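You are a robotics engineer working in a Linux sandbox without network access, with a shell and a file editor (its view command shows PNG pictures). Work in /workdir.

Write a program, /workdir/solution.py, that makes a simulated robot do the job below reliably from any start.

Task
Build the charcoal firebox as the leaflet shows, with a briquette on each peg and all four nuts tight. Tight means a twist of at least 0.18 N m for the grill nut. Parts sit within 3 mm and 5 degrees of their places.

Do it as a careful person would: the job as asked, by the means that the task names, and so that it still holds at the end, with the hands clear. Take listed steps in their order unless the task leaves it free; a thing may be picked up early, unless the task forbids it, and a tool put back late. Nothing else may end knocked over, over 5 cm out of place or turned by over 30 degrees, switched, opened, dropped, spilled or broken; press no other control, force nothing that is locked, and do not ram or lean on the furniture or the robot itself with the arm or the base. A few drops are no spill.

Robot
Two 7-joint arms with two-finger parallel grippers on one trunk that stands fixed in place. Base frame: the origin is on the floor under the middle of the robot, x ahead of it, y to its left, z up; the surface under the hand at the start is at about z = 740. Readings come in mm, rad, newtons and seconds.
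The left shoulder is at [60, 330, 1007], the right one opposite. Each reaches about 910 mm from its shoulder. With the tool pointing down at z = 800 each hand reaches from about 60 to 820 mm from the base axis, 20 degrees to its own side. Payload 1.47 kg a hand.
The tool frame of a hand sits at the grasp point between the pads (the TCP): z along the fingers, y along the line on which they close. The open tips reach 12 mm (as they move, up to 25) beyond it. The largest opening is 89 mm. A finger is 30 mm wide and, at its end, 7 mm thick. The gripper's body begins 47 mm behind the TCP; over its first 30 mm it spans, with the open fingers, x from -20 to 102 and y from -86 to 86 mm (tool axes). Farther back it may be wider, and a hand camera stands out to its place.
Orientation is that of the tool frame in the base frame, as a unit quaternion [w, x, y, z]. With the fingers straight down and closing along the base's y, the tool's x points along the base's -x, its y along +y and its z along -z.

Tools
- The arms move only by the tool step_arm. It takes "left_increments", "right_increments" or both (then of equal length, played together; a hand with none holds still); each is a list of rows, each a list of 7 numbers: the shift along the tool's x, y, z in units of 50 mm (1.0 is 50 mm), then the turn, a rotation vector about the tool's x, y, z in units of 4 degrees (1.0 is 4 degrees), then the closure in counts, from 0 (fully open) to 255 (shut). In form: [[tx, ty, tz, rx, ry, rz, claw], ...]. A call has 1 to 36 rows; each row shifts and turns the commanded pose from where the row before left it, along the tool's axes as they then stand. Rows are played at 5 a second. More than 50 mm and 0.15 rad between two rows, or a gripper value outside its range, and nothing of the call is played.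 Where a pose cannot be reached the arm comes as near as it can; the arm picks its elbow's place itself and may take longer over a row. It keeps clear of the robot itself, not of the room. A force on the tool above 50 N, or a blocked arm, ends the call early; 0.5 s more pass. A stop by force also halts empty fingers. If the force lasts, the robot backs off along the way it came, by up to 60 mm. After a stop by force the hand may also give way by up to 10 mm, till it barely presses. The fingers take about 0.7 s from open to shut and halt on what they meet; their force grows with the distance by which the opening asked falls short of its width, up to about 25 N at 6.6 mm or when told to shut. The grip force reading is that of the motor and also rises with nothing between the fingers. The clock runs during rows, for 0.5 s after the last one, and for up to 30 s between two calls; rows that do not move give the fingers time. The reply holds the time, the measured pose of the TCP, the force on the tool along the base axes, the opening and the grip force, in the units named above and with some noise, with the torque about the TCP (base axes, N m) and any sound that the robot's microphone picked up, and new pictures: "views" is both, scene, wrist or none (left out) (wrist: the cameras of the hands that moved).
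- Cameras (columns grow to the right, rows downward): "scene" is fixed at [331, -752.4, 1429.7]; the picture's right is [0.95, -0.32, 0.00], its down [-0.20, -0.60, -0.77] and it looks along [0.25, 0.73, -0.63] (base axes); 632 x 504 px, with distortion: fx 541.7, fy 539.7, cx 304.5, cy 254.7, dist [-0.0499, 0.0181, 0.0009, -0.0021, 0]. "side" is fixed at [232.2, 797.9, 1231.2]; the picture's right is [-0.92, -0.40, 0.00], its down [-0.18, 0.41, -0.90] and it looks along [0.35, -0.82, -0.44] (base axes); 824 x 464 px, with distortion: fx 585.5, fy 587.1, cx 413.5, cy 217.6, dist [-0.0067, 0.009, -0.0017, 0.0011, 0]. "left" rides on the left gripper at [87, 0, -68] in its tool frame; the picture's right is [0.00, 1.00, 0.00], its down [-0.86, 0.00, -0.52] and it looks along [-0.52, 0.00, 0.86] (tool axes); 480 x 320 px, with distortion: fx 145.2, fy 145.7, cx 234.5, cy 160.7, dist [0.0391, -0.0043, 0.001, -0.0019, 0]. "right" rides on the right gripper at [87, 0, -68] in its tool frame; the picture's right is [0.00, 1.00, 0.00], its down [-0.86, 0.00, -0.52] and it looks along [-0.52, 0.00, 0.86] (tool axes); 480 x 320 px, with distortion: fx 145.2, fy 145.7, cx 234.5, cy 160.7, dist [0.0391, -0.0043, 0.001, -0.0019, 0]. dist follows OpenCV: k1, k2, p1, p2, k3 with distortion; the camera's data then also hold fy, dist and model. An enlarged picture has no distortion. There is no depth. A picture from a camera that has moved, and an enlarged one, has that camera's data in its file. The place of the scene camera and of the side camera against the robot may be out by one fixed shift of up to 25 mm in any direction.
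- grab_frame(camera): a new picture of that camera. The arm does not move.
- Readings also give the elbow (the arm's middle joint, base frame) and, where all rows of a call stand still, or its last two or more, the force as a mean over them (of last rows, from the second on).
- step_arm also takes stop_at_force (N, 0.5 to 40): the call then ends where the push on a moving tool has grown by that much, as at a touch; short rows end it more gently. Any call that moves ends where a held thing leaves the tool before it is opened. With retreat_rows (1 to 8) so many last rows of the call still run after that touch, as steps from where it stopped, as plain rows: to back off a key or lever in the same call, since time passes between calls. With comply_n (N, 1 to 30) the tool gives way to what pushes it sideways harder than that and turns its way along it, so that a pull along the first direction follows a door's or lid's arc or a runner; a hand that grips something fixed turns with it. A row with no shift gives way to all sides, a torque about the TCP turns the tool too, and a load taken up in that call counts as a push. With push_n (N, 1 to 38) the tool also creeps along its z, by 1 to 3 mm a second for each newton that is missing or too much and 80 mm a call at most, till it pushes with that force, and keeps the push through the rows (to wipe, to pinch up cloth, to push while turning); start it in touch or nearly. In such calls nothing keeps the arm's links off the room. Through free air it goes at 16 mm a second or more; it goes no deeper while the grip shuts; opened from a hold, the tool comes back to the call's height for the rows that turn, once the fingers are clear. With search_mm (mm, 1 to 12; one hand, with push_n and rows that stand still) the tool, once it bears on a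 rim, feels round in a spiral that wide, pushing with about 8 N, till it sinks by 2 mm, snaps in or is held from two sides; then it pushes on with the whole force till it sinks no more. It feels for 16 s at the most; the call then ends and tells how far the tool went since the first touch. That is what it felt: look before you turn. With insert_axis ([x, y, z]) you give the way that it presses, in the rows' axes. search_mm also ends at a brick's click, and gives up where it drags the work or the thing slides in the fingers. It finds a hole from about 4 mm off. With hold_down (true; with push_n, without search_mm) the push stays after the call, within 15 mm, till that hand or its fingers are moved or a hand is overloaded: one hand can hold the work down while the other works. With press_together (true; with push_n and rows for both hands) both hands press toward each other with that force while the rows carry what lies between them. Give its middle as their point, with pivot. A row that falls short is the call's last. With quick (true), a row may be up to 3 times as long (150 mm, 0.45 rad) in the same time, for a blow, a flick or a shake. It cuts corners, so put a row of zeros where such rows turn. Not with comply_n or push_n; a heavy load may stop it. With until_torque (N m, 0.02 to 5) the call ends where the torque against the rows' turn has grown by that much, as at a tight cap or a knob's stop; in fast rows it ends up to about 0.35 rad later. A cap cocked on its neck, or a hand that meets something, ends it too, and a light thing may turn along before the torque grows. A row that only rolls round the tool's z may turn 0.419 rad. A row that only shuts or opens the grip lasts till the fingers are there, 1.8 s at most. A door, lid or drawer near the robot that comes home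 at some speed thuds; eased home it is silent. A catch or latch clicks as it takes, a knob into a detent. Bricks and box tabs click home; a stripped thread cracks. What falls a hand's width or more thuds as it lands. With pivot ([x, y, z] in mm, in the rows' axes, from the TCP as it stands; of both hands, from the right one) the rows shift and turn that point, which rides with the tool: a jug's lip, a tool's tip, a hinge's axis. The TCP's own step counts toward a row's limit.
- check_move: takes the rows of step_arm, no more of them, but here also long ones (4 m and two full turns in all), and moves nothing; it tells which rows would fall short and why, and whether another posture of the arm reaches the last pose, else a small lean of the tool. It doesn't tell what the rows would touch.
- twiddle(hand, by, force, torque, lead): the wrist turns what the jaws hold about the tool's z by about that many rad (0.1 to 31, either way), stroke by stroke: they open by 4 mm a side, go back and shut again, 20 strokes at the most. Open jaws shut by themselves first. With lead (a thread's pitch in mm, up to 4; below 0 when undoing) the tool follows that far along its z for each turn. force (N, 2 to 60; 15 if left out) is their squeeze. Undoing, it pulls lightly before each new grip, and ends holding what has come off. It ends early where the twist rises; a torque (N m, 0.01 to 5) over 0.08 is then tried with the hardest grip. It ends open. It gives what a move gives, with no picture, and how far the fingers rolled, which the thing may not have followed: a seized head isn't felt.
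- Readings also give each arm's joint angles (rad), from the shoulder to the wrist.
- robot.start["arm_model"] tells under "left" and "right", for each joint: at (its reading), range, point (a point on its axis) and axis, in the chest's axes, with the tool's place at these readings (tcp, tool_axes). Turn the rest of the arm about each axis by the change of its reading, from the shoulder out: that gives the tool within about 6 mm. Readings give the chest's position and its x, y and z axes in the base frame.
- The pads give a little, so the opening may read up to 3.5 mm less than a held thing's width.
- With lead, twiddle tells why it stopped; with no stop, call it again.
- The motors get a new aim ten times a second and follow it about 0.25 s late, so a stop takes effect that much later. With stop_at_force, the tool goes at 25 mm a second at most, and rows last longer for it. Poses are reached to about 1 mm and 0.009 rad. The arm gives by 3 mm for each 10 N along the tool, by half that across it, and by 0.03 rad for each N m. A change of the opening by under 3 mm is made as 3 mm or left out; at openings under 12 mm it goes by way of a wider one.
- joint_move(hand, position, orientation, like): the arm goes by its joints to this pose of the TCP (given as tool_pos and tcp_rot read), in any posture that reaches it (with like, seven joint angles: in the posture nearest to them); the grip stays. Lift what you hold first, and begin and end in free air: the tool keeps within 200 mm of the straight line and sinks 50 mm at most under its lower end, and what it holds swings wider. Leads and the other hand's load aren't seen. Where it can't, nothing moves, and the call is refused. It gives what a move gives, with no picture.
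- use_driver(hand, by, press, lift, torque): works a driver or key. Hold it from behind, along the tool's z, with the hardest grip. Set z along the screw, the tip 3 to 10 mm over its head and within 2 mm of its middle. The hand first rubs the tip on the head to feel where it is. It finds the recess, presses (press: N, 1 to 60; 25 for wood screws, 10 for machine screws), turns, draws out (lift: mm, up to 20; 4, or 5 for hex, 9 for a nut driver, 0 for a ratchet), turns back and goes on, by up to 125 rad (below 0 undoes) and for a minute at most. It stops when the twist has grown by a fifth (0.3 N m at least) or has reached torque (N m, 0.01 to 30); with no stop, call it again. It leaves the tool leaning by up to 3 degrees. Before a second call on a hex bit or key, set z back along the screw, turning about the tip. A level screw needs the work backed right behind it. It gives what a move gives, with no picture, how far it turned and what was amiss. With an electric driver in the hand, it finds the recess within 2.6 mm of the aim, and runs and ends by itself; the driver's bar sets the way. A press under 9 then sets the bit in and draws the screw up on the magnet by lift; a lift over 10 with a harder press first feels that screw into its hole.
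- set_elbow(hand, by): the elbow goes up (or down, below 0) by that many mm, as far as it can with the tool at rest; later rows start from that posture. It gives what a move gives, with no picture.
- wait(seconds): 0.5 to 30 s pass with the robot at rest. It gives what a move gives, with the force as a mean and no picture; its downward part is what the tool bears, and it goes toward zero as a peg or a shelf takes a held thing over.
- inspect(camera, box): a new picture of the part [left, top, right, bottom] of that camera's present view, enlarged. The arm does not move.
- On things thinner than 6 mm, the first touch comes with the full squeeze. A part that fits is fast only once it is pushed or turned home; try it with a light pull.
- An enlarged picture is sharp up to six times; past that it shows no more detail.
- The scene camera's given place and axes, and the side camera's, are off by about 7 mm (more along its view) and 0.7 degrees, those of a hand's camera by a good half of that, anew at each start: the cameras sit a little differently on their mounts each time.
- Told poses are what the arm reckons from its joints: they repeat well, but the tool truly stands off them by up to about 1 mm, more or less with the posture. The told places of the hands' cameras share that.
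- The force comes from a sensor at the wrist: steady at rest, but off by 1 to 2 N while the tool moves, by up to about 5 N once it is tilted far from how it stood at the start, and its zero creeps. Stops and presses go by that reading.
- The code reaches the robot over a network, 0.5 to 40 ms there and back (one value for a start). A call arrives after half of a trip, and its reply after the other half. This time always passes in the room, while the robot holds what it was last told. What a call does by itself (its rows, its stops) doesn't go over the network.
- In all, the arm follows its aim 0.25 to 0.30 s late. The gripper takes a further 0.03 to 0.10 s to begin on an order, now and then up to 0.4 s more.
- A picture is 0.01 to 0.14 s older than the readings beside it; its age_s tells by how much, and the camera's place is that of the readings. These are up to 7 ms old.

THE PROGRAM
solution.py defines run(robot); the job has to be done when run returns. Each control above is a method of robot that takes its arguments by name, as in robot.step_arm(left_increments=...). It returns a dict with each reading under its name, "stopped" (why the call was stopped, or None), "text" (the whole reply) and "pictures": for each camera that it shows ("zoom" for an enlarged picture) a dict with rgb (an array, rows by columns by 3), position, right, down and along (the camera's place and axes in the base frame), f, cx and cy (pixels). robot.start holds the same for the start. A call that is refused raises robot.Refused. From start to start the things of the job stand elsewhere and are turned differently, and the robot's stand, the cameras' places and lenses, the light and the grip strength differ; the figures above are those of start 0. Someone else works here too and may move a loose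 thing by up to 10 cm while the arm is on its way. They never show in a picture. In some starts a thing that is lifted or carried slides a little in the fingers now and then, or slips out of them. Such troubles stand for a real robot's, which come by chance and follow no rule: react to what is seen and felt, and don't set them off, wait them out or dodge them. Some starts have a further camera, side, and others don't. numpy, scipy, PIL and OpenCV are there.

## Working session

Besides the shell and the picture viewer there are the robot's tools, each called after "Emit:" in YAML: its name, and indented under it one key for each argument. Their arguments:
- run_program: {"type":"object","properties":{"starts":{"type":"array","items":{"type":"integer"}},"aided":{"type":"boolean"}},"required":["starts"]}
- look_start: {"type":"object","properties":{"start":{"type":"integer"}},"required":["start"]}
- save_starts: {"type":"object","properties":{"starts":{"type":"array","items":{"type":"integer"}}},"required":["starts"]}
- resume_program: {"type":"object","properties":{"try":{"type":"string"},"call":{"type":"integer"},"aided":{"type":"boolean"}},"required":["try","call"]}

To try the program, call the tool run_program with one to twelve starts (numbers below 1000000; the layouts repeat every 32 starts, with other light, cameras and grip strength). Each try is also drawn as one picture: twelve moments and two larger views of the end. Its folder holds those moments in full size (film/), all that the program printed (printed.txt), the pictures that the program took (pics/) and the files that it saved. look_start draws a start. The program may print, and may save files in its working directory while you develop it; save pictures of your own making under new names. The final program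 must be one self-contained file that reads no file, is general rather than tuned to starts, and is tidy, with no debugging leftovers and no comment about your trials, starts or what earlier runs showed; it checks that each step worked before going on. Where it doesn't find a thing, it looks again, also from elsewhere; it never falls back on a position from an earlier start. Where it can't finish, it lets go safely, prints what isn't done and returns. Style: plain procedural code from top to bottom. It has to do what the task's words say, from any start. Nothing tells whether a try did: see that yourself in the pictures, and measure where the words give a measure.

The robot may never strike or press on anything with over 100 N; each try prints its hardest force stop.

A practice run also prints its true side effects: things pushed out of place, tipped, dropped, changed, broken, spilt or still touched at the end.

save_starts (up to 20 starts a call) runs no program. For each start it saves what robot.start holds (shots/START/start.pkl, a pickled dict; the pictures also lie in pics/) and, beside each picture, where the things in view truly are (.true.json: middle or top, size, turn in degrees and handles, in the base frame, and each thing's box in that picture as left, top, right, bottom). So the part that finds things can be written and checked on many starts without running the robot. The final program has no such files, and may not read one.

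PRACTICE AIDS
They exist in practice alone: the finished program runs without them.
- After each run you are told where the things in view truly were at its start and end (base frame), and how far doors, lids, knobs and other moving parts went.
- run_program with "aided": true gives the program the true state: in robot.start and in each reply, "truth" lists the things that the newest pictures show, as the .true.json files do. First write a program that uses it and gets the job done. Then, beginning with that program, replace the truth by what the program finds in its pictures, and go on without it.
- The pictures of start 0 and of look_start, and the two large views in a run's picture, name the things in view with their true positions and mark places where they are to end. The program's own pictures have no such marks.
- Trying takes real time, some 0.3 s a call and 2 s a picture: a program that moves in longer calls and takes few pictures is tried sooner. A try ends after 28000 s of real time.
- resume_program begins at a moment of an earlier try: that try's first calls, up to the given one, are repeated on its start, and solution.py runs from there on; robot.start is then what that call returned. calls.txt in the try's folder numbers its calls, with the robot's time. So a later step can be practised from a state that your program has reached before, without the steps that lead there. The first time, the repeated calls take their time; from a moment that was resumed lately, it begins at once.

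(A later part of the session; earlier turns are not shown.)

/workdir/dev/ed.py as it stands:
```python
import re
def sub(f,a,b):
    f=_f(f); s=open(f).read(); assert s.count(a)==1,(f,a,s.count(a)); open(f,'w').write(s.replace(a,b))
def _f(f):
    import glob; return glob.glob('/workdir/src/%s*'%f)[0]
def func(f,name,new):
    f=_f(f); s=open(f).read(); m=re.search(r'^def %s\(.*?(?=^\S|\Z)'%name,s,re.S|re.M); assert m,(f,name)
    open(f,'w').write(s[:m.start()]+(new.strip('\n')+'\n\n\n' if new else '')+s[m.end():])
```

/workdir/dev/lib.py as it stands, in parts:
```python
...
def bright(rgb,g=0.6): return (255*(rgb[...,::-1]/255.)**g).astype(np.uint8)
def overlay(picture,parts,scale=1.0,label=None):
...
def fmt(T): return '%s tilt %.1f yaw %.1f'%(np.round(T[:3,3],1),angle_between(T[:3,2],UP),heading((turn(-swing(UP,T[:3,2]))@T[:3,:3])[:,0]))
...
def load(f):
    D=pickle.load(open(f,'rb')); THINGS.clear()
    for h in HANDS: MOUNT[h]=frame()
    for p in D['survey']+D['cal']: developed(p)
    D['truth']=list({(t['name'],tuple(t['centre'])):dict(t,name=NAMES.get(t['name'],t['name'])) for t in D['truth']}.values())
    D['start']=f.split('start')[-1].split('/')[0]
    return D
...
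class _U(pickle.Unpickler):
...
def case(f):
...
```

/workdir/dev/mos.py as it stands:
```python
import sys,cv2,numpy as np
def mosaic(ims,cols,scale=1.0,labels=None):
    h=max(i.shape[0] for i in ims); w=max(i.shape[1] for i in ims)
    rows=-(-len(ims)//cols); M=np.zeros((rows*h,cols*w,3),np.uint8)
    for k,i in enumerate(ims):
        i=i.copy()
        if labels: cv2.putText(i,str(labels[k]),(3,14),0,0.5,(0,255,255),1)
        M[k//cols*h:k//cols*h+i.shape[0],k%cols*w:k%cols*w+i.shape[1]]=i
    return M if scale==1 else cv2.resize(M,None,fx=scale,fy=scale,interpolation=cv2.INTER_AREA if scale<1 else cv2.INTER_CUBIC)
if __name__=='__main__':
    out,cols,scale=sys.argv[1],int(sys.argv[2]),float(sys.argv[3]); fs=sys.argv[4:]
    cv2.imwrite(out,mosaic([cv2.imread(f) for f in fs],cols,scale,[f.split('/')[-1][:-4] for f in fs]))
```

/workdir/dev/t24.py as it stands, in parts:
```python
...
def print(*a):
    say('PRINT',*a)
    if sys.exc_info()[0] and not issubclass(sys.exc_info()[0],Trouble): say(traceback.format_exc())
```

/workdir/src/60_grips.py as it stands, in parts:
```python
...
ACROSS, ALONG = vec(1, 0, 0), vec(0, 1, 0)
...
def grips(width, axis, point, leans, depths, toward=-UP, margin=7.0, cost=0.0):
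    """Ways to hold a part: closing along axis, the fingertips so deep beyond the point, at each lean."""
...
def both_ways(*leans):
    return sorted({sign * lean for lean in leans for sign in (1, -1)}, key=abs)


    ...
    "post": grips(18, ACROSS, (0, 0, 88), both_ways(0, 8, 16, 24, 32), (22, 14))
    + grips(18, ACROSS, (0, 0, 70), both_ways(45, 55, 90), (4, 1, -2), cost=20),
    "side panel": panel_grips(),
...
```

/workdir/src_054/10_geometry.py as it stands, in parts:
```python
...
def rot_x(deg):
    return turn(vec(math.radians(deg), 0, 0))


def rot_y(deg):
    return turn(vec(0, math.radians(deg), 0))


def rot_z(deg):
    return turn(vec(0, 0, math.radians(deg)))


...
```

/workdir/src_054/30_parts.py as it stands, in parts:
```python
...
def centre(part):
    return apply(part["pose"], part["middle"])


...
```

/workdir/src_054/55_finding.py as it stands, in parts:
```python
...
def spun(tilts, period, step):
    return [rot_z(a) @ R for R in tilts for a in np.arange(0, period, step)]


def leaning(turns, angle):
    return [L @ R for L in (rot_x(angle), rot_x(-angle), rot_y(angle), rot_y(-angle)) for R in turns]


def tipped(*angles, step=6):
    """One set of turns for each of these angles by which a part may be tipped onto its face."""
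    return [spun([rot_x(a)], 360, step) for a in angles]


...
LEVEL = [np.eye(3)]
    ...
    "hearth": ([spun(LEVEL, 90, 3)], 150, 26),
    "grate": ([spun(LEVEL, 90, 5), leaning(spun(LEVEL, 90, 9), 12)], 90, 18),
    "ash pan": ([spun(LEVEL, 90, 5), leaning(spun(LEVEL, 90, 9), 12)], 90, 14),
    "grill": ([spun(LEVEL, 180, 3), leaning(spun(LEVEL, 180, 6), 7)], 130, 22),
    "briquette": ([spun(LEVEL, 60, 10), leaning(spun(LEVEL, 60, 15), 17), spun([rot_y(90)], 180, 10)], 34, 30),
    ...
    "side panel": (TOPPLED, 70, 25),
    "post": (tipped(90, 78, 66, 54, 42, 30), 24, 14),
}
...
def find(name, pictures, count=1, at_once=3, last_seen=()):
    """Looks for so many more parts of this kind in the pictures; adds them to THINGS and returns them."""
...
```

```bash
cd /workdir; grep -h "PUSHED" runs/055_*/log.txt | cut -c1-170; cat dev/lg.sh; for s in 121 123 125 127; do echo == $s; awk '/DROP post/{buf=""} {buf=buf"\n"$0} /RESULT post False/{print buf; exit}' runs/055_start$s/log.txt | grep -E "DROP|PRINT|plan |refit|find post|free|RESULT|shut" | cut -c1-200 | head -16; done
```

```text
  61  113.4 PUSHED nut True True z 755 tilt 0 planned [-29.  35.   0.] found [-25.  20.  -7.] tilt 11
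  77  138.6 PUSHED nut True True z 747 tilt 0 planned [42. 16.  0.] found [37. 13.  0.] tilt 2
  96  172.5 PUSHED nut True True z 749 tilt 15 planned [-51.  61.   0.] found [-48.  57.  -2.] tilt 2
 111  201.8 PUSHED slide True True z 752 tilt 65 planned [-34.  29.   0.] found [-33.  15.  -5.] tilt 77
  44   79.0 PUSHED nut True True z 748 tilt 0 planned [-46.   0.   0.] found [-41.  -1.  -1.] tilt 0
  63  123.1 PUSHED nut True True z 755 tilt 1 planned [-23.  39.   0.] found [-18.  36.   0.] tilt 1
  81  164.3 PUSHED nut True True z 752 tilt 50 planned [-23.  39.   0.] found [-19.  28.  -5.] tilt 0
 106  212.6 PUSHED slide True False z 744 tilt 65 planned [ 8. 45.  0.] found [ 8. 45.  0.] tilt 65
  62  117.5 PUSHED nut True True z 754 tilt 2 planned [-44.   1.   0.] found [-40.  -1.   1.] tilt 0
  82  158.6 PUSHED nut True True z 754 tilt 0 planned [-46.   1.   0.] found [-33.   2.  -0.] tilt 0
  99  183.9 PUSHED nut True True z 754 tilt 0 planned [-22.  38.   0.] found [-17.  33.  -3.] tilt 48
 115  215.6 PUSHED slide True True z 744 tilt 65 planned [-42.  15.   0.] found [-33.  17.   0.] tilt 65
  52   92.2 PUSHED nut True False z 751 tilt 34 planned [-16.  43.   0.] found [-16.  43.   0.] tilt 34
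  68  121.1 PUSHED nut True True z 747 tilt 2 planned [0. 1. 0.] found [-0. -0. -0.] tilt 1
  87  164.4 PUSHED nut True True z 755 tilt 0 planned [-40. -22.   0.] found [-47. -20.  -2.] tilt 92
 105  196.3 PUSHED slide True True z 745 tilt 65 planned [-29.  36.   0.] found [-17.  35.  -0.] tilt 65
#!/bin/sh
# lg.sh RUN_START [from] [to] [exclude]  (RUN_START like 030_start97 or 030*97)
grep -v "adjust\|feel .* None\|refine\|STATE\|THINGS${4:+\\|$4}" /workdir/runs/$1*/log.txt | awk -v a=${2:-0} -v b=${3:-99999} '!($1+0>0) || ($1>=a && $1<=b)' | sed 's/stopped in row.*tool got/STOP/; s/array//g; s/np.float64//g; s/  */ /g' | cut -c1-${W:-190} | head -${N:-60}
== 121
  77  134.1 DROP post [557. -48. 882.]
  77  134.1 PRINT Looking again, as it was dropped.
  86  145.7 find post 0.3 0.38 [620.6 -52.5 794.1] tilt 90.0 yaw -89.7
  86  145.7 find post 0.31 0.35 [612.2 -52.6 794.1] tilt 90.0 yaw -89.9
  86  145.7 find post 0.3 0.39 [592.2 -47.7 766.5] tilt 54.0 yaw -83.3
  86  145.7 find post 0.32 0.31 [454.2 -61.3 794. ] tilt 90.0 yaw 90.6
  86  145.7 find post 0.31 0.19 [553.5 -36.3 780.7] tilt 42.0 yaw 5.2
  86  145.7 find post 0.37 0.43 [594.7 -67.8 766.1] tilt 30.0 yaw 1.6
 100  170.8 refit ash pan [0.64, 0.62, 0.64, 0.61, 0.58] [ 0.7 -1.2 -4. ] [ 506.8 -101.2  754.2] tilt 8.9 yaw 1.2
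 100  170.8 refit grate [0.67, 0.68, 0.67, 0.68, 0.68] [-0.3 -0.2  0.1] [ 494.2 -270.4  747.6] tilt 0.0 yaw -0.5
 100  170.8 refit briquette [0.7, 0.69, 0.7, 0.7, 0.7] [-0.2 -0.3  0. ] [ 727.1 -259.8  747.4] tilt 0.0 yaw 37.6
 100  170.8 refit briquette [0.66, 0.67, 0.66, 0.67, 0.66] [0.2 0.1 0. ] [ 797.9 -370.   740.5] tilt 1.1 yaw 32.5
 100  170.8 refit briquette [0.71, 0.71, 0.71, 0.71, 0.72] [-0.1 -0.2  0.1] [ 588.5 -272.1  747.5] tilt 0.9 yaw 23.0
 100  170.8 refit briquette [0.68, 0.68, 0.68, 0.68, 0.68] [-0.3 -0.3 -0. ] [ 665.4 -304.5  747.3] tilt 0.0 yaw 11.5
 100  170.8 refit slide [0.76, 0.76, 0.76, 0.76, 0.76] [-0.2  0.   0.3] [478.3 383.8 749.8] tilt 77.0 yaw -150.1
 100  170.8 refit nut [0.67, 0.66, 0.67, 0.66, 0.67] [-0.2  0.1  0.5] [542.9 453.  743. ] tilt 17.2 yaw 0.2
== 123
 203  328.3 DROP post [516.  51. 824.]
 203  328.3 PRINT Looking again, as it was dropped.
 209  334.3 RESULT post True 1
 213  368.1 refit post [0.73, 0.73, 0.73, 0.73] [ 0.  -0.1  1.1] [640.9 105.5 750.9] tilt 0.2 yaw -89.9
 213  368.1 free plan_drag right [643.5  91.4 893.5] tilt 40.0 yaw -170.0 [ 27. -75.   0.]
 222  417.5 freed [ 29.1 -74.5 -41.2] [-0.6  0.2  0.4]
 229  429.9 refit post [0.09, 0.11, 0.1, 0.1] [-1.7  5.8 -3. ] [668.2  36.8 747.9] tilt 0.2 yaw -91.3
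 229  429.9 PRINT Looking again, as the post is not where it was.
 241  466.1 refit post [0.68, 0.68, 0.68, 0.68] [-0.  -0.4  0.4] [765.2 105.2 750.4] tilt 0.2 yaw -90.0
 241  466.1 PRINT Trying again, as no hand gets at the post.
 246  501.6 refit post [0.69, 0.69, 0.69, 0.69] [-0.2  0.   0.2] [764.9 105.2 750.6] tilt 0.2 yaw -90.0
 246  501.6 free plan_drag left [754.2  95.9 893.2] tilt 40.0 yaw 130.0 [-14. -79.   0.]
 251  526.1 freed [-0.2 -0.4 -3.6] [0.1 0.4 0.9]
 256  555.2 refit post [0.7, 0.7, 0.7, 0.7] [-0.5  0.1  0.3] [764.3 104.8 750.9] tilt 0.1 yaw -90.2
 256  555.2 free plan_drag left [753.5  95.6 893.5] tilt 40.0 yaw 130.0 [-14. -79.   0.]
 263  586.0 freed [-0.  -0.8 -3.2] [0.4 0.9 0.1]
== 125
 203  326.5 DROP post [ 569. -114.  903.]
 203  326.5 PRINT Looking again, as it was dropped.
 212  339.0 find post 0.57 0.46 [ 590.3 -135.1  756.7] tilt 90.0 yaw 166.5
 212  339.0 find post 0.56 0.49 [604.4 -75.9 756.7] tilt 90.0 yaw -13.4
 212  339.0 find post 0.67 0.61 [ 586.4 -151.6  756.7] tilt 90.0 yaw 166.5
 212  339.0 RESULT post True 1
 216  370.9 refit post [0.56, 0.54, 0.51, 0.51, 0.51] [-1.8 -6.3  0.9] [ 584.5 -157.9  757.7] tilt 90.1 yaw 166.4
 216  370.9 free plan_push right [ 556.8 -166.5  777.2] tilt 20.0 yaw -120.0 [ 60. 104.   0.]
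 223  394.4 freed [16.  30.9 -0.7] [-3.1  1.1  1. ]
 229  405.6 refit post [0.18, 0.18, 0.19, 0.19, 0.17] [-0.1 -0.3  0.9] [ 600.7 -127.4  758.9] tilt 90.4 yaw 165.1
 229  405.6 PRINT Looking again, as the post is not where it was.
 236  416.0 find post 0.47 0.73 [592.8   2.7 774.3] tilt 100.4 yaw 10.4
 236  416.0 find post 0.49 0.51 [595.7 -47.1 756.7] tilt 90.0 yaw 1.2
 236  416.0 find post 0.71 0.98 [ 597.7 -141.5  757.3] tilt 90.0 yaw -179.6
 241  444.5 refit post [0.67, 0.67, 0.67, 0.67, 0.62] [-0.7  0.9  0.6] [ 597.  -140.7  757.8] tilt 90.0 yaw -178.9
 241  444.5 free plan_drag left [595.8 -80.7 792. ] tilt 0.0 yaw 140.0 [ -0. -45.   0.]
== 127
 107  189.7 DROP post [478. 201. 850.]
 107  189.7 PRINT Looking again, as it was dropped.
 114  197.0 RESULT post True 1
 118  230.1 refit post [0.71, 0.63, 0.71, 0.54] [ 0.9 -0.4  0.6] [641.7 205.2 750.3] tilt 0.1 yaw -89.9
 118  230.1 free plan_drag left [636.8 191.7 892.9] tilt 40.0 yaw 160.0 [ -0. -80.   0.]
 123  266.9 freed [ 0.5  0.3 -2.9] [ 0.2 -0.3  2.3]
 128  301.9 refit post [0.71, 0.7, 0.71, 0.71] [-0.5  0.   0. ] [641.6 205.5 750.3] tilt 0.1 yaw -89.9
 128  301.9 free plan_drag left [636.8 192.  892.9] tilt 40.0 yaw 160.0 [ -0. -80.   0.]
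 134  330.2 freed [-0.6 -1.4 -3.1] [-0.2 -0.1  2.1]
 139  365.2 refit post [0.66, 0.66, 0.71, 0.71] [ 0.7  1.2 -0. ] [641.7 205.3 750.3] tilt 0.1 yaw -89.9
 139  365.2 free plan_drag left [636.9 191.8 892.9] tilt 40.0 yaw 160.0 [ -0. -80.   0.]
 144  404.6 freed [ 0.3 -0.8 -3.1] [0.  0.  0.9]
 149  439.7 refit post [0.7, 0.7, 0.7, 0.7] [-0.6  0.9 -0.3] [641.5 205.4 750. ] tilt 0.1 yaw -89.9
 149  439.7 PRINT Trying again, as no hand gets at the post.
 154  474.7 refit post [0.7, 0.7, 0.7, 0.7] [ 0.1 -0.   0. ] [641.6 205.4 750. ] tilt 0.1 yaw -89.9
 154  474.7 PRINT Trying again, as no hand gets at the post.
```

```bash
cd /workdir && ls runs/055_start121 | grep -v state | tr '\n' ' ' | cut -c1-1500; echo; cat dev/vv.py; cat dev/dbg.py | head -70
```

```text
calls.txt case_0013_calibrate.pkl case_0013_find_table.pkl case_0036_locate.pkl case_0046_firebox.pkl case_0050_locate.pkl case_0059_firebox.pkl case_0063_refit.pkl case_0074_check_grip.pkl case_0086_around.pkl case_0100_everywhere.pkl case_0100_refit.pkl case_0104_refit.pkl case_0115_refit.pkl case_0125_refit.pkl case_0136_refit.pkl case_0142_around.pkl case_0146_refit.pkl case_0166_everywhere.pkl case_0166_refit.pkl case_0170_refit.pkl case_0177_around.pkl case_0181_refit.pkl case_0191_refit.pkl case_0202_refit.pkl case_0213_check_grip.pkl case_0224_around.pkl case_0229_refit.pkl case_0241_check_grip.pkl case_0251_around.pkl case_0263_everywhere.pkl case_0263_refit.pkl case_0267_refit.pkl case_0274_around.pkl case_0287_everywhere.pkl case_0287_refit.pkl case_0291_refit.pkl case_0298_around.pkl case_0310_everywhere.pkl case_0310_refit.pkl case_0314_refit.pkl case_0321_around.pkl case_0334_everywhere.pkl case_0334_refit.pkl case_0338_refit.pkl case_0345_around.pkl case_0357_everywhere.pkl case_0357_refit.pkl case_0362_refit.pkl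 case_0369_around.pkl case_0381_everywhere.pkl case_0381_refit.pkl case_0386_refit.pkl case_0394_around.pkl case_0408_everywhere.pkl case_0408_refit.pkl case_0412_refit.pkl case_0419_around.pkl case_0431_everywhere.pkl case_0431_refit.pkl case_0435_refit.pkl case_0442_around.pkl case_0455_everywhere.pkl case_0455_refit.pkl film film.png log.txt pics printed.txt solution.py v0036_build.jpg v0046_firebox.jpg v0050_build.jpg v0059_firebox.jpg v0063_refit.j

import cv2,glob,numpy as np,sys
sys.path.insert(0,'/workdir/dev')
from mos import mosaic
ims=[]
for a in sys.argv[2:]:
    run,n=a.split(':')
    for f in sorted(glob.glob('/workdir/runs/%s/v%04d_*.jpg'%(run,int(n)))):
        im=cv2.imread(f)
        for k in range(im.shape[1]//480):
            t=im[:,480*k:480*k+480].copy(); cv2.putText(t,run[-3:]+' '+f.split('/')[-1][:-4],(3,18),0,.65,(0,255,255),2); ims.append(cv2.resize(t,None,fx=float(sys.argv[1]),fy=float(sys.argv[1]),interpolation=cv2.INTER_AREA))
cv2.imwrite('/workdir/pics/a.png',mosaic(ims,int(1300/480/float(sys.argv[1]))))


import pickle, time, traceback, builtins
np.set_printoptions(precision=2,suppress=True,linewidth=200,legacy='1.25')
COUNT=[0]
_command=command
def command(name,**a):
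    COUNT[0]+=1
    r=_command(name,**a)
    if r.get('stopped') and 'as much as was asked' not in r['stopped'] and 'twist' not in r['stopped']: say('STOPPED',name,r['stopped'][:200])
    extra=[l for l in r.get('text','').split('\n') if l and not l.startswith(('t:','left_','right_','chest','stopped','fingers rolled','strokes','left joints allow','right joints allow','stops so far'))] if name!='inspect' else []
    if extra: say('TEXT',' / '.join(extra)[:260])
    return r
def force(hand): return vec(*READING[hand + "_wrist_force"])
def say(*a):
    with open('log.txt','a') as f: builtins.print('%4d %6.1f'%(COUNT[0],READING.get('t',0)),*a,file=f)
import sys
def print(*a):
    builtins.print(*a); say('PRINT',*a)
    if sys.exc_info()[0] and not issubclass(sys.exc_info()[0],Trouble): say(traceback.format_exc())
def fmt(T): return '%s tilt %.1f yaw %.1f'%(np.round(T[:3,3],1),angle_between(T[:3,2],UP),heading((turn(-swing(UP,T[:3,2]))@T[:3,:3])[:,0]))
def show(tag,pictures,parts,skip=()):
    ims=[]; keep=list(THINGS); THINGS[:]=without(THINGS,*skip)
    for p in pictures:
        im=(255*(p['rgb'][...,::-1]/255.)**.6).astype(np.uint8).copy()
        for part in parts:
            e=visible_edges(part,p,blockers_of(part,p,parts))
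            for u in project(p,apply(part['pose'],e[:,:3])):
                cv2.circle(im,tuple(np.round(u*16).astype(int)),9,(0,255,0) if part['colour']=='red' else (0,0,255),-1,cv2.LINE_AA,4)
        ims.append(im)
    THINGS[:]=keep
    cv2.imwrite('v%04d_%s.jpg'%(COUNT[0],tag),np.hstack(ims),[1,88])
_IDS={id(v):(n,k) for n,m in KINDS.items() for k,v in m.items() if k in ('edges','solids','corners','cloud','shape','alike') and type(v) is not tuple or k=='shape'}
class _P(pickle.Pickler):
    def persistent_id(self,o): return _IDS.get(id(o))
class _U(pickle.Unpickler):
    def persistent_load(self,i): return KINDS[i[0]][i[1]]
def slim(o):
    if isinstance(o,dict) and 'rgb' in o: return {k:v for k,v in o.items() if k not in ('soft','maps','colours')}
    if isinstance(o,(list,tuple)): return type(o)(slim(v) for v in o)
    if isinstance(o,dict) and "pose" not in o: return {k:slim(v) for k,v in o.items()}
    return o
def save(path,a=()):
    _P(open(path,'wb')).dump(dict(args=slim(a),THINGS=THINGS,HELD=HELD,MOUNT=MOUNT,READING=READING,WOOD=WOOD,CLAW=CLAW,ON_TABLE=ON_TABLE,count=COUNT[0],lenses={h:{q:LINK['lenses'][h][q] for q in ('f','cx','cy')} for h in HANDS}))
def dump(tag): save('state_%04d.pkl'%COUNT[0]); say('STATE',tag)
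def keep(tag,*a): save('case_%04d_%s.pkl'%(COUNT[0],tag),a)
def restore(path):
    D=_U(open(path,'rb')).load()
    for t in D['THINGS']:
        if t['name'] in KINDS: t.update(KINDS[t['name']])
    THINGS[:]=D['THINGS']; MOUNT.update(D['MOUNT']); CLAW.update(D['CLAW']); HELD.update(D['HELD']); WOOD.update(D['WOOD']); ON_TABLE[:]=D['ON_TABLE']; COUNT[0]=D['count']
    LINK['lenses']=D.get('lenses',{h:{'f':145.2,'cx':234.5,'cy':160.7} for h in HANDS})
def recorded(f):
    def g(*a,**k):
        keep(f.__name__,*a); return f(*a,**k)
    return g
for _n in ('locate','check_grip','refit','find_table','calibrate'): globals()[_n]=recorded(globals()[_n])
_take_stock,_do_step,_run,_advance,_draw=take_stock,do_step,run,advance,draw_hearth_near
class Enough(Exception): pass
def take_stock(*a):
    if RESUME: restore(RESUME)
    else:
        _take_stock(*a); dump('stock'); say('THINGS',[(t['name'],np.round(centre(t)).astype(int).tolist()) for t in THINGS])
def do_step(name,place):
    if len(STEPS)-len(steps_left())>=LAST: raise Enough()
    say('STEP',len(STEPS)-len(steps_left()),name)
    return _do_step(name,place)
def advance(name,place):
    dump('advance '+name); return _advance(name,place)
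def draw_hearth_near():
```

```bash
cd /workdir && for s in 125; do N=70 W=170 dev/lg.sh 055_start$s 203 330 "there\|near \|refit [abgsn]\|find [abgsn]\|board\|firebox\|elbow\|TEXT\|way up"; done
```

```text
 203 326.5 DROP post [ 569. -114. 903.]
 203 326.5 PRINT Looking again, as it was dropped.
 204 330.3 off goal left [ 310. 510. 1010.] tilt 0.0 yaw 180.0 [ 312.8 512.5 1010.6] tilt 0.3 yaw 179.7 [-0.045, -0.653, -0.457, 2.428, -0.279, 1.321, -0.353]
 212 339.0 look around post [ 569.18 -113.99 903.04]
 212 339.0 find post 0.57 0.46 [ 590.3 -135.1 756.7] tilt 90.0 yaw 166.5
 212 339.0 find post 0.56 0.49 [604.4 -75.9 756.7] tilt 90.0 yaw -13.4
 212 339.0 find post 0.67 0.61 [ 586.4 -151.6 756.7] tilt 90.0 yaw 166.5
 212 339.0 RESULT post True 1
 216 370.9 refit post [0.56, 0.54, 0.51, 0.51, 0.51] [-1.8 -6.3 0.9] [ 584.5 -157.9 757.7] tilt 90.1 yaw 166.4
 216 370.9 free plan_push right [ 556.8 -166.5 777.2] tilt 20.0 yaw -120.0 [ 60. 104. 0.]
 223 394.4 feel right STOP [-44. -73.1 -0.7] [-3.1 1.1 1. ]
 223 394.4 freed [16. 30.9 -0.7] [-3.1 1.1 1. ]
 229 405.6 refit post [0.18, 0.18, 0.19, 0.19, 0.17] [-0.1 -0.3 0.9] [ 600.7 -127.4 758.9] tilt 90.4 yaw 165.1
 229 405.6 PRINT Looking again, as the post is not where it was.
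 230 409.2 off goal left [ 310. 510. 1010.] tilt 0.0 yaw 180.0 [ 307.6 507.9 1012.1] tilt 0.2 yaw -179.7 [-0.449, -0.604, -0.138, 2.447, -0.084, 1.297, -0.534]
 236 416.0 look around post [614.56 -68.68 757.61]
 236 416.0 find post 0.47 0.73 [592.8 2.7 774.3] tilt 100.4 yaw 10.4
 236 416.0 find post 0.49 0.51 [595.7 -47.1 756.7] tilt 90.0 yaw 1.2
 236 416.0 find post 0.71 0.98 [ 597.7 -141.5 757.3] tilt 90.0 yaw -179.6
 241 444.5 refit post [0.67, 0.67, 0.67, 0.67, 0.62] [-0.7 0.9 0.6] [ 597. -140.7 757.8] tilt 90.0 yaw -178.9
 241 444.5 free plan_drag left [595.8 -80.7 792. ] tilt 0.0 yaw 140.0 [ -0. -45. 0.]
 247 469.2 feel left STOP [ 0.3 -0.2 2.2] [0. 0. 1.]
 248 473.0 freed [ 0. -44.2 -1.6] [0.7 3.1 4.9]
 253 481.2 refit post [0.38, 0.37, 0.35, 0.35, 0.41] [ 0.3 4.7 -0.3] [594.8 -60.2 756.6] tilt 89.1 yaw -6.0
 253 481.2 PRINT Looking again, as the post is not where it was.
 254 485.3 off goal left [ 310. 510. 1010.] tilt 0.0 yaw 180.0 [ 309.9 510.8 1007.1] tilt 0.3 yaw 179.9 [-0.731, -0.585, 0.084, 2.45, 0.052, 1.276, -0.679]
 260 491.8 look around post [ 595.8 -124.9 757.79]
 260 491.8 find post 0.51 0.68 [ 596.9 -116.4 754.8] tilt 83.9 yaw -178.7
 260 491.8 find post 0.51 0.49 [595.5 -48.8 756.7] tilt 90.0 yaw 1.2
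 260 491.8 find post 0.7 0.95 [ 597.3 -140.4 756.7] tilt 90.0 yaw -178.8
 264 526.4 refit post [0.72, 0.71, 0.72, 0.71, 0.63] [-0.1 -1.5 1.1] [ 597.2 -141.9 757.8] tilt 90.0 yaw -179.0
 264 526.4 plan post right 117.4 26.0 [595.8 -71.9 781.8] tilt 0.1 yaw -88.9 table [382.1 82.1 773. ] tilt 0.0 yaw -135.0
 268 538.2 last look 0.68 [0.8 0.1]
 272 543.7 feel right STOP [ 0.4 -0.1 5.1] [ 0.2 0.5 -0.3]
 273 545.2 PRINT Trying again, as the fingers met something on their way down to the post.
 286 557.4 look everywhere post
 290 591.7 refit post [0.71, 0.7, 0.71, 0.71, 0.62] [-0.6 -0.9 0.1] [ 597.2 -141.9 757.9] tilt 90.1 yaw -178.9
 290 591.7 free plan_drag left [596. -81.9 792.1] tilt 0.0 yaw 140.0 [ 60. 104. 0.]
 296 617.8 feel left STOP [ 0.6 -0.2 2.2] [0.3 0.4 0.7]
 297 625.2 freed [ 59.2 101.3 -27.7] [-2.1 -2. 4.9]
 303 633.7 refit post [0.12, 0.12, 0.1, 0.1, 0.11] [ 6. -5.3 3. ] [661.7 -45.9 760.9] tilt 90.1 yaw -179.5
 303 633.7 PRINT Looking again, as the post is not where it was.
 310 645.9 look around post [655.2 19.4 757.87]
 316 689.3 reposture left [-0.124, -0.639, -0.398, 2.435, -0.239, 1.316, -0.387]
 318 691.9 refit post [0.72, 0.72, 0.72, 0.72] [-0.4 0. 1. ] [641.5 205.7 750.5] tilt 0.1 yaw -89.9
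 318 691.9 free plan_drag left [636.6 192.3 893.1] tilt 40.0 yaw 160.0 [ 27. -75. 0.]
 324 730.9 freed [-0. -0.1 -3. ] [0.2 0. 0.9]
 325 732.1 RESULT post False 8
 329 737.4 plan ash pan left 4.5 16.0 [530.5 -42.7 780.3] tilt 0.0 yaw 164.8 hearth [540.7 118.2 798.4] tilt 0.0 yaw 176.6
```

```bash
cd /workdir && cat > dev/cs.py <<'E'
"""cs.py case... : the pictures saved in these cases as a mosaic"""
from lib import *
def pictures_in(o):
    if isinstance(o,dict) and 'rgb' in o: return [o]
    if isinstance(o,(list,tuple)): return [p for v in o for p in pictures_in(v)]
    return []
ims=[]
for a in sys.argv[1:]:
    D=case(a) or _U(open(glob.glob('/workdir/runs/'+a)[0],'rb')).load() if False else None
    import lib; D=lib._U(open(glob.glob('/workdir/runs/'+a)[0],'rb')).load()
    for p in pictures_in(D['args'])[:4]:
        im=cv2.resize(bright(p['rgb']),(432,288)); cv2.putText(im,a[4:24],(3,16),0,.55,(0,255,255),2); ims.append(im)
cv2.imwrite('/workdir/pics/a.png',mosaic(ims,3))
E
cd dev && python cs.py '055_start121/case_0086_around*' '055_start125/case_0212_around*' '055_start125/case_0216_refit*' '055_start125/case_0264_refit*'; tail -8 lib.py | cut -c1-300; N=40 W=170 ./lg.sh 055_start126 215 400 "there\|near \|refit [absn]\|find [absn]\|board\|firebox\|elbow\|TEXT\|way up\|off goal\|grate"; grep -n "DROP\|RESULT" ../runs/055_start126/log.txt | tail -4
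```

```text
    D=_U(open(glob.glob(f if f[0] in './' else '/workdir/runs/'+f)[0],'rb')).load(); ON_TABLE[:]=D.get('ON_TABLE',True); THINGS[:]=D['THINGS']; HELD.clear(); HELD.update(D['HELD']); MOUNT.update(D['MOUNT']); READING.clear(); READING.update(D['READING']); WOOD.update(D['WOOD']); CLAW.update(D['CLAW']
    for t in THINGS:
        if t['name'] in KINDS: t.update(KINDS[t['name']])
    for a in D['args']:
        if isinstance(a,list):
            for p in a:
                if isinstance(p,dict) and 'rgb' in p: developed(p)
    return D['args']
 217 350.2 shut 42.8 43.2
 220 353.3 grip [-0.2 0.4 -0. ] [ 0.1 -0.2 0.1] 0.66
 220 353.3 room 30.0 83
 220 353.3 READY grill [547.8 -52.4 814. ] tilt 0.9 yaw -85.9
 223 357.7 DROP grill [426. 75. 827.]
 223 357.7 PRINT Looking again, as it was dropped.
 230 366.5 look around grill [426.39 75.21 826.61]
 230 366.5 find grill 0.77 0.74 [426.3 91.9 758.1] tilt 12.0 yaw 93.7
 230 366.5 RESULT grill True 1
 236 378.1 refit grill [0.69, 0.69, 0.69, 0.69] [-0.2 0.1 -0.5] [426.1 92. 757.6] tilt 11.9 yaw 93.8
 236 378.1 plan grill right 4.8 49.6 [421.8 92.8 778.2] tilt 11.9 yaw -86.2 hearth [542.5 74.3 877.2] tilt 0.1 yaw -100.9
 240 382.4 last look 0.62 [0.6 0.1]
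 244 388.5 shut 42.8 43.2
 247 391.5 grip [-0.7 0.1 -0.4] [-0.2 -0.1 0.1] 0.64
 247 391.5 room 30.0 82
 247 391.5 READY grill [425.2 90.7 805.7] tilt 11.9 yaw -86.0
 250 396.7 DROP grill [ 586. -206. 886.]
 250 396.7 PRINT Looking again, as it was dropped.
 256 402.9 look around grill [ 586.42 -205.58 885.7 ]
 256 402.9 find grill 0.44 0.58 [ 588.8 -209.5 784.2] tilt 0.0 yaw 90.9
 256 402.9 find grill 0.32 0.18 [ 609.7 -236.1 758.7] tilt 0.3 yaw 86.9
 256 402.9 find grill 0.3 0.38 [ 568.6 -167.8 759.1] tilt 0.0 yaw 92.1
 256 402.9 find grill 0.46 0.61 [ 588.8 -209.5 779.4] tilt 7.0 yaw 91.1
 256 402.9 RESULT grill True 1
 260 417.8 refit grill [0.39, 0.38, 0.36, 0.36] [-1.3 -3.7 -6.3] [ 587.5 -213.1 773. ] tilt 6.0 yaw 90.7
 260 417.8 PRINT Looking again, as the grill is not where it was.
 266 425.0 look around grill [ 589.07 -209.49 781.84]
 266 425.0 find grill 0.48 0.63 [ 590.5 -209.6 779. ] tilt 7.0 yaw 91.1
 266 425.0 find grill 0.3 0.17 [ 608.1 -236.3 759. ] tilt 0.0 yaw 87.8
 266 425.0 find grill 0.26 0.36 [ 531.4 -184.3 780.7] tilt 0.0 yaw 98.2
 266 425.0 find grill 0.44 0.58 [ 588.9 -210.9 784. ] tilt 0.0 yaw 90.9
 270 441.0 refit grill [0.39, 0.38, 0.38, 0.36] [-3.2 -3.3 -4.7] [ 587.3 -212.9 774.3] tilt 6.7 yaw 91.0
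 270 441.0 PRINT Looking again, as the grill is not where it was.
 276 447.6 look around grill [ 590.8 -209.56 781.49]
 276 447.6 find grill 0.45 0.52 [ 609.3 -209. 759.1] tilt 0.0 yaw 91.5
 276 447.6 find grill 0.35 0.14 [ 607.9 -232.1 759. ] tilt 0.0 yaw 91.0
 276 447.6 find grill 0.3 0.4 [ 565.8 -167.1 759.1] tilt 0.0 yaw 90.7
 276 447.6 find grill 0.43 0.58 [ 588.4 -211. 784. ] tilt 0.0 yaw 90.6
 280 463.2 refit grill [0.41, 0.41, 0.39, 0.39] [-1.8 -0.3 0.1] [ 607.4 -209.3 759.3] tilt 0.7 yaw 91.1
 280 463.2 PRINT Looking again, as the grill is not where it was.
237: 230  366.5 RESULT grill True 1
257: 250  396.7 DROP grill [ 586. -206.  886.]
269: 256  402.9 RESULT grill True 1
419: 349  609.4 RESULT grill False 8
```

View /workdir/pics/a.png

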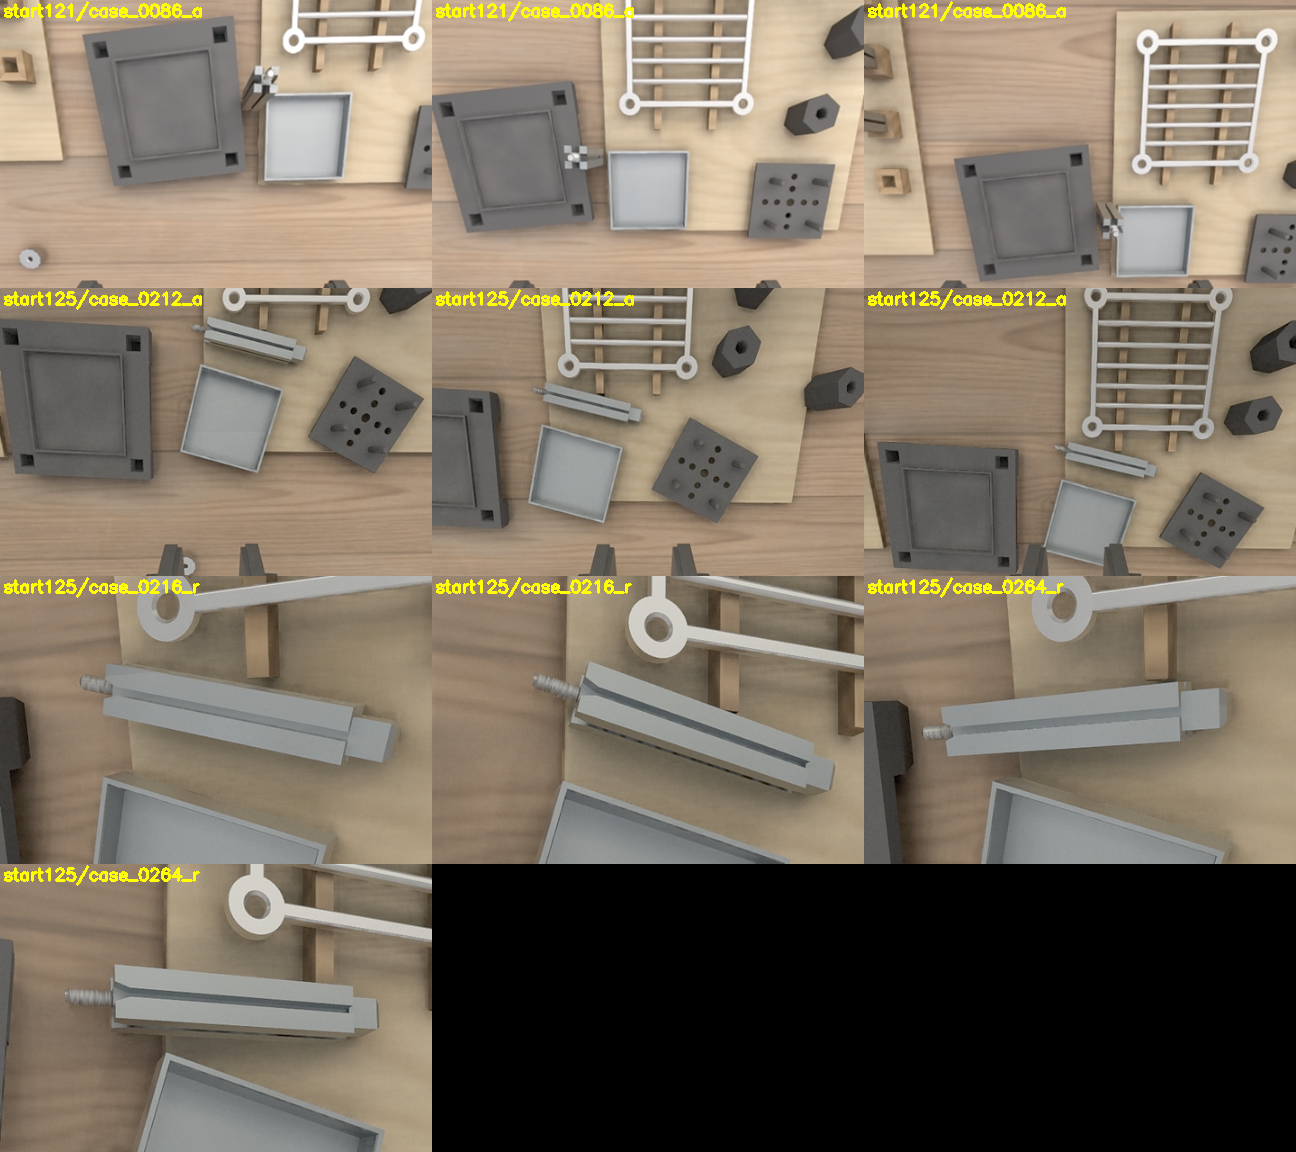

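```bash
cd /workdir && python - <<'E'
import sys; sys.path.insert(0,'dev')
from ed import *
sub('55','''    "grate": ([spun(LEVEL, 90, 5), leaning(spun(LEVEL, 90, 9), 12)], 90, 18),
    "ash pan": ([spun(LEVEL, 90, 5), leaning(spun(LEVEL, 90, 9), 12)], 90, 14),
    "grill": ([spun(LEVEL, 180, 3), leaning(spun(LEVEL, 180, 6), 7)], 130, 22),''','''    "grate": ([spun(LEVEL, 90, 5), leaning(spun(LEVEL, 90, 9), 12), *tipped(24, 38)], 90, 18),
    "ash pan": ([spun(LEVEL, 90, 5), leaning(spun(LEVEL, 90, 9), 12), *tipped(24, 38)], 90, 14),
    "grill": ([spun(LEVEL, 180, 3), leaning(spun(LEVEL, 180, 6), 7), leaning(spun(LEVEL, 180, 6), 16)]
              + [spun([rot_x(a), rot_y(a)], 360, 6) for a in (26, 38, 50, 62)], 130, 22),''')
sub('55','''    "post": (tipped(90, 78, 66, 54, 42, 30), 24, 14),''','''    "post": (tipped(90, 78, 66, 54, 42, 30) + [spun([rot_x(a), rot_x(a) @ rot_z(45)], 360, 15) for a in (18, 7)]
             + [spun(LEVEL, 90, 10)], 24, 14),''')
sub('60','''    + grips(18, ACROSS, (0, 0, 70), both_ways(45, 55, 90), (4, 1, -2), cost=20),''','''    + [way for z in (70, 85, 45, 30) for way in
       grips(18, ACROSS, (0, 0, z), both_ways(45, 55, 90), (4, 1, -2), cost=20 + abs(z - 70) / 2)],''')
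E
ls runs/055_start121/case_*around* | tr '\n' ' '; grep -n "DROP" runs/055_start121/log.txt runs/055_start122/log.txt
cat > dev/t_find.py <<'E'
"""t_find.py case... : replays find_parts on saved 'around' cases"""
from lib import *
import lib
ims=[]
for a in sys.argv[1:]:
    pictures,name,seen=case(a); t=time.time(); print('==',a)
    f=find(name,pictures,1,last_seen=seen); print(round(time.time()-t,1),'s',[(fmt(p['pose']),np.round(centre(p))) for p in f])
    ims+=[cv2.resize(overlay(p,f),(432,288)) for p in pictures[:3]]
cv2.imwrite('/workdir/pics/a.png',mosaic(ims,3))
E
cd dev; python t_find.py '055_start121/case_0086_around*' '055_start121/case_0251_around*' '055_start126/case_0256_around*' 2>&1 | grep -v "^there\|^refine"
```

```text
runs/055_start121/case_0086_around.pkl runs/055_start121/case_0142_around.pkl runs/055_start121/case_0177_around.pkl runs/055_start121/case_0224_around.pkl runs/055_start121/case_0251_around.pkl runs/055_start121/case_0274_around.pkl runs/055_start121/case_0298_around.pkl runs/055_start121/case_0321_around.pkl runs/055_start121/case_0345_around.pkl runs/055_start121/case_0369_around.pkl runs/055_start121/case_0394_around.pkl runs/055_start121/case_0419_around.pkl runs/055_start121/case_0442_around.pkl runs/055_start121/log.txt:103:  77  134.1 DROP post [557. -48. 882.]
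runs/055_start121/log.txt:314: 217  640.9 DROP grate [514.  24. 837.]
runs/055_start121/log.txt:341: 245  683.2 DROP ash pan [ 546. -257.  873.]
runs/055_start122/log.txt:132: 124  239.2 DROP grill [ 601. -108.  848.]
runs/055_start122/log.txt:174: 159  297.4 DROP grill [ 601. -202.  898.]
runs/055_start122/log.txt:388: 284  557.1 DROP grill [ 551. -144.  896.]
runs/055_start122/log.txt:414: 309  591.8 DROP grill [ 416. -191.  873.]
runs/055_start122/log.txt:438: 335  631.3 DROP grill [614. 125. 848.]
runs/055_start122/log.txt:461: 359  665.8 DROP grill [380. 295. 907.]
== 055_start121/case_0086_around*
find post 0.36 0.26 [514.  -52.8 789.5] tilt 76.9 yaw 83.2
find post 0.65 0.63 [545.  -41.  740.3] tilt 0.1 yaw 88.0
4.8 s [('[545.  -41.  740.3] tilt 0.1 yaw 88.0', array([545., -41., 800.]))]
== 055_start121/case_0251_around*
find ash pan 0.59 0.71 [ 539.5 -269.9  770.9] tilt 29.1 yaw -95.1
1.3 s [('[ 539.5 -269.9  770.9] tilt 29.1 yaw -95.1', array([ 536., -270.,  778.]))]
== 055_start126/case_0256_around*
find grill 0.5 0.56 [ 590.7 -209.5  775.7] tilt 16.0 yaw 91.0
find grill 0.35 0.13 [ 608.2 -232.   759.1] tilt 0.0 yaw 91.0
find grill 0.31 0.34 [ 559.9 -178.7  827.1] tilt 62.3 yaw -83.3
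find grill 0.5 0.57 [ 590.2 -209.5  775.8] tilt 15.9 yaw 91.1
29.3 s [('[ 590.7 -209.5  775.7] tilt 16.0 yaw 91.0', array([ 591., -209.,  778.]))]
```

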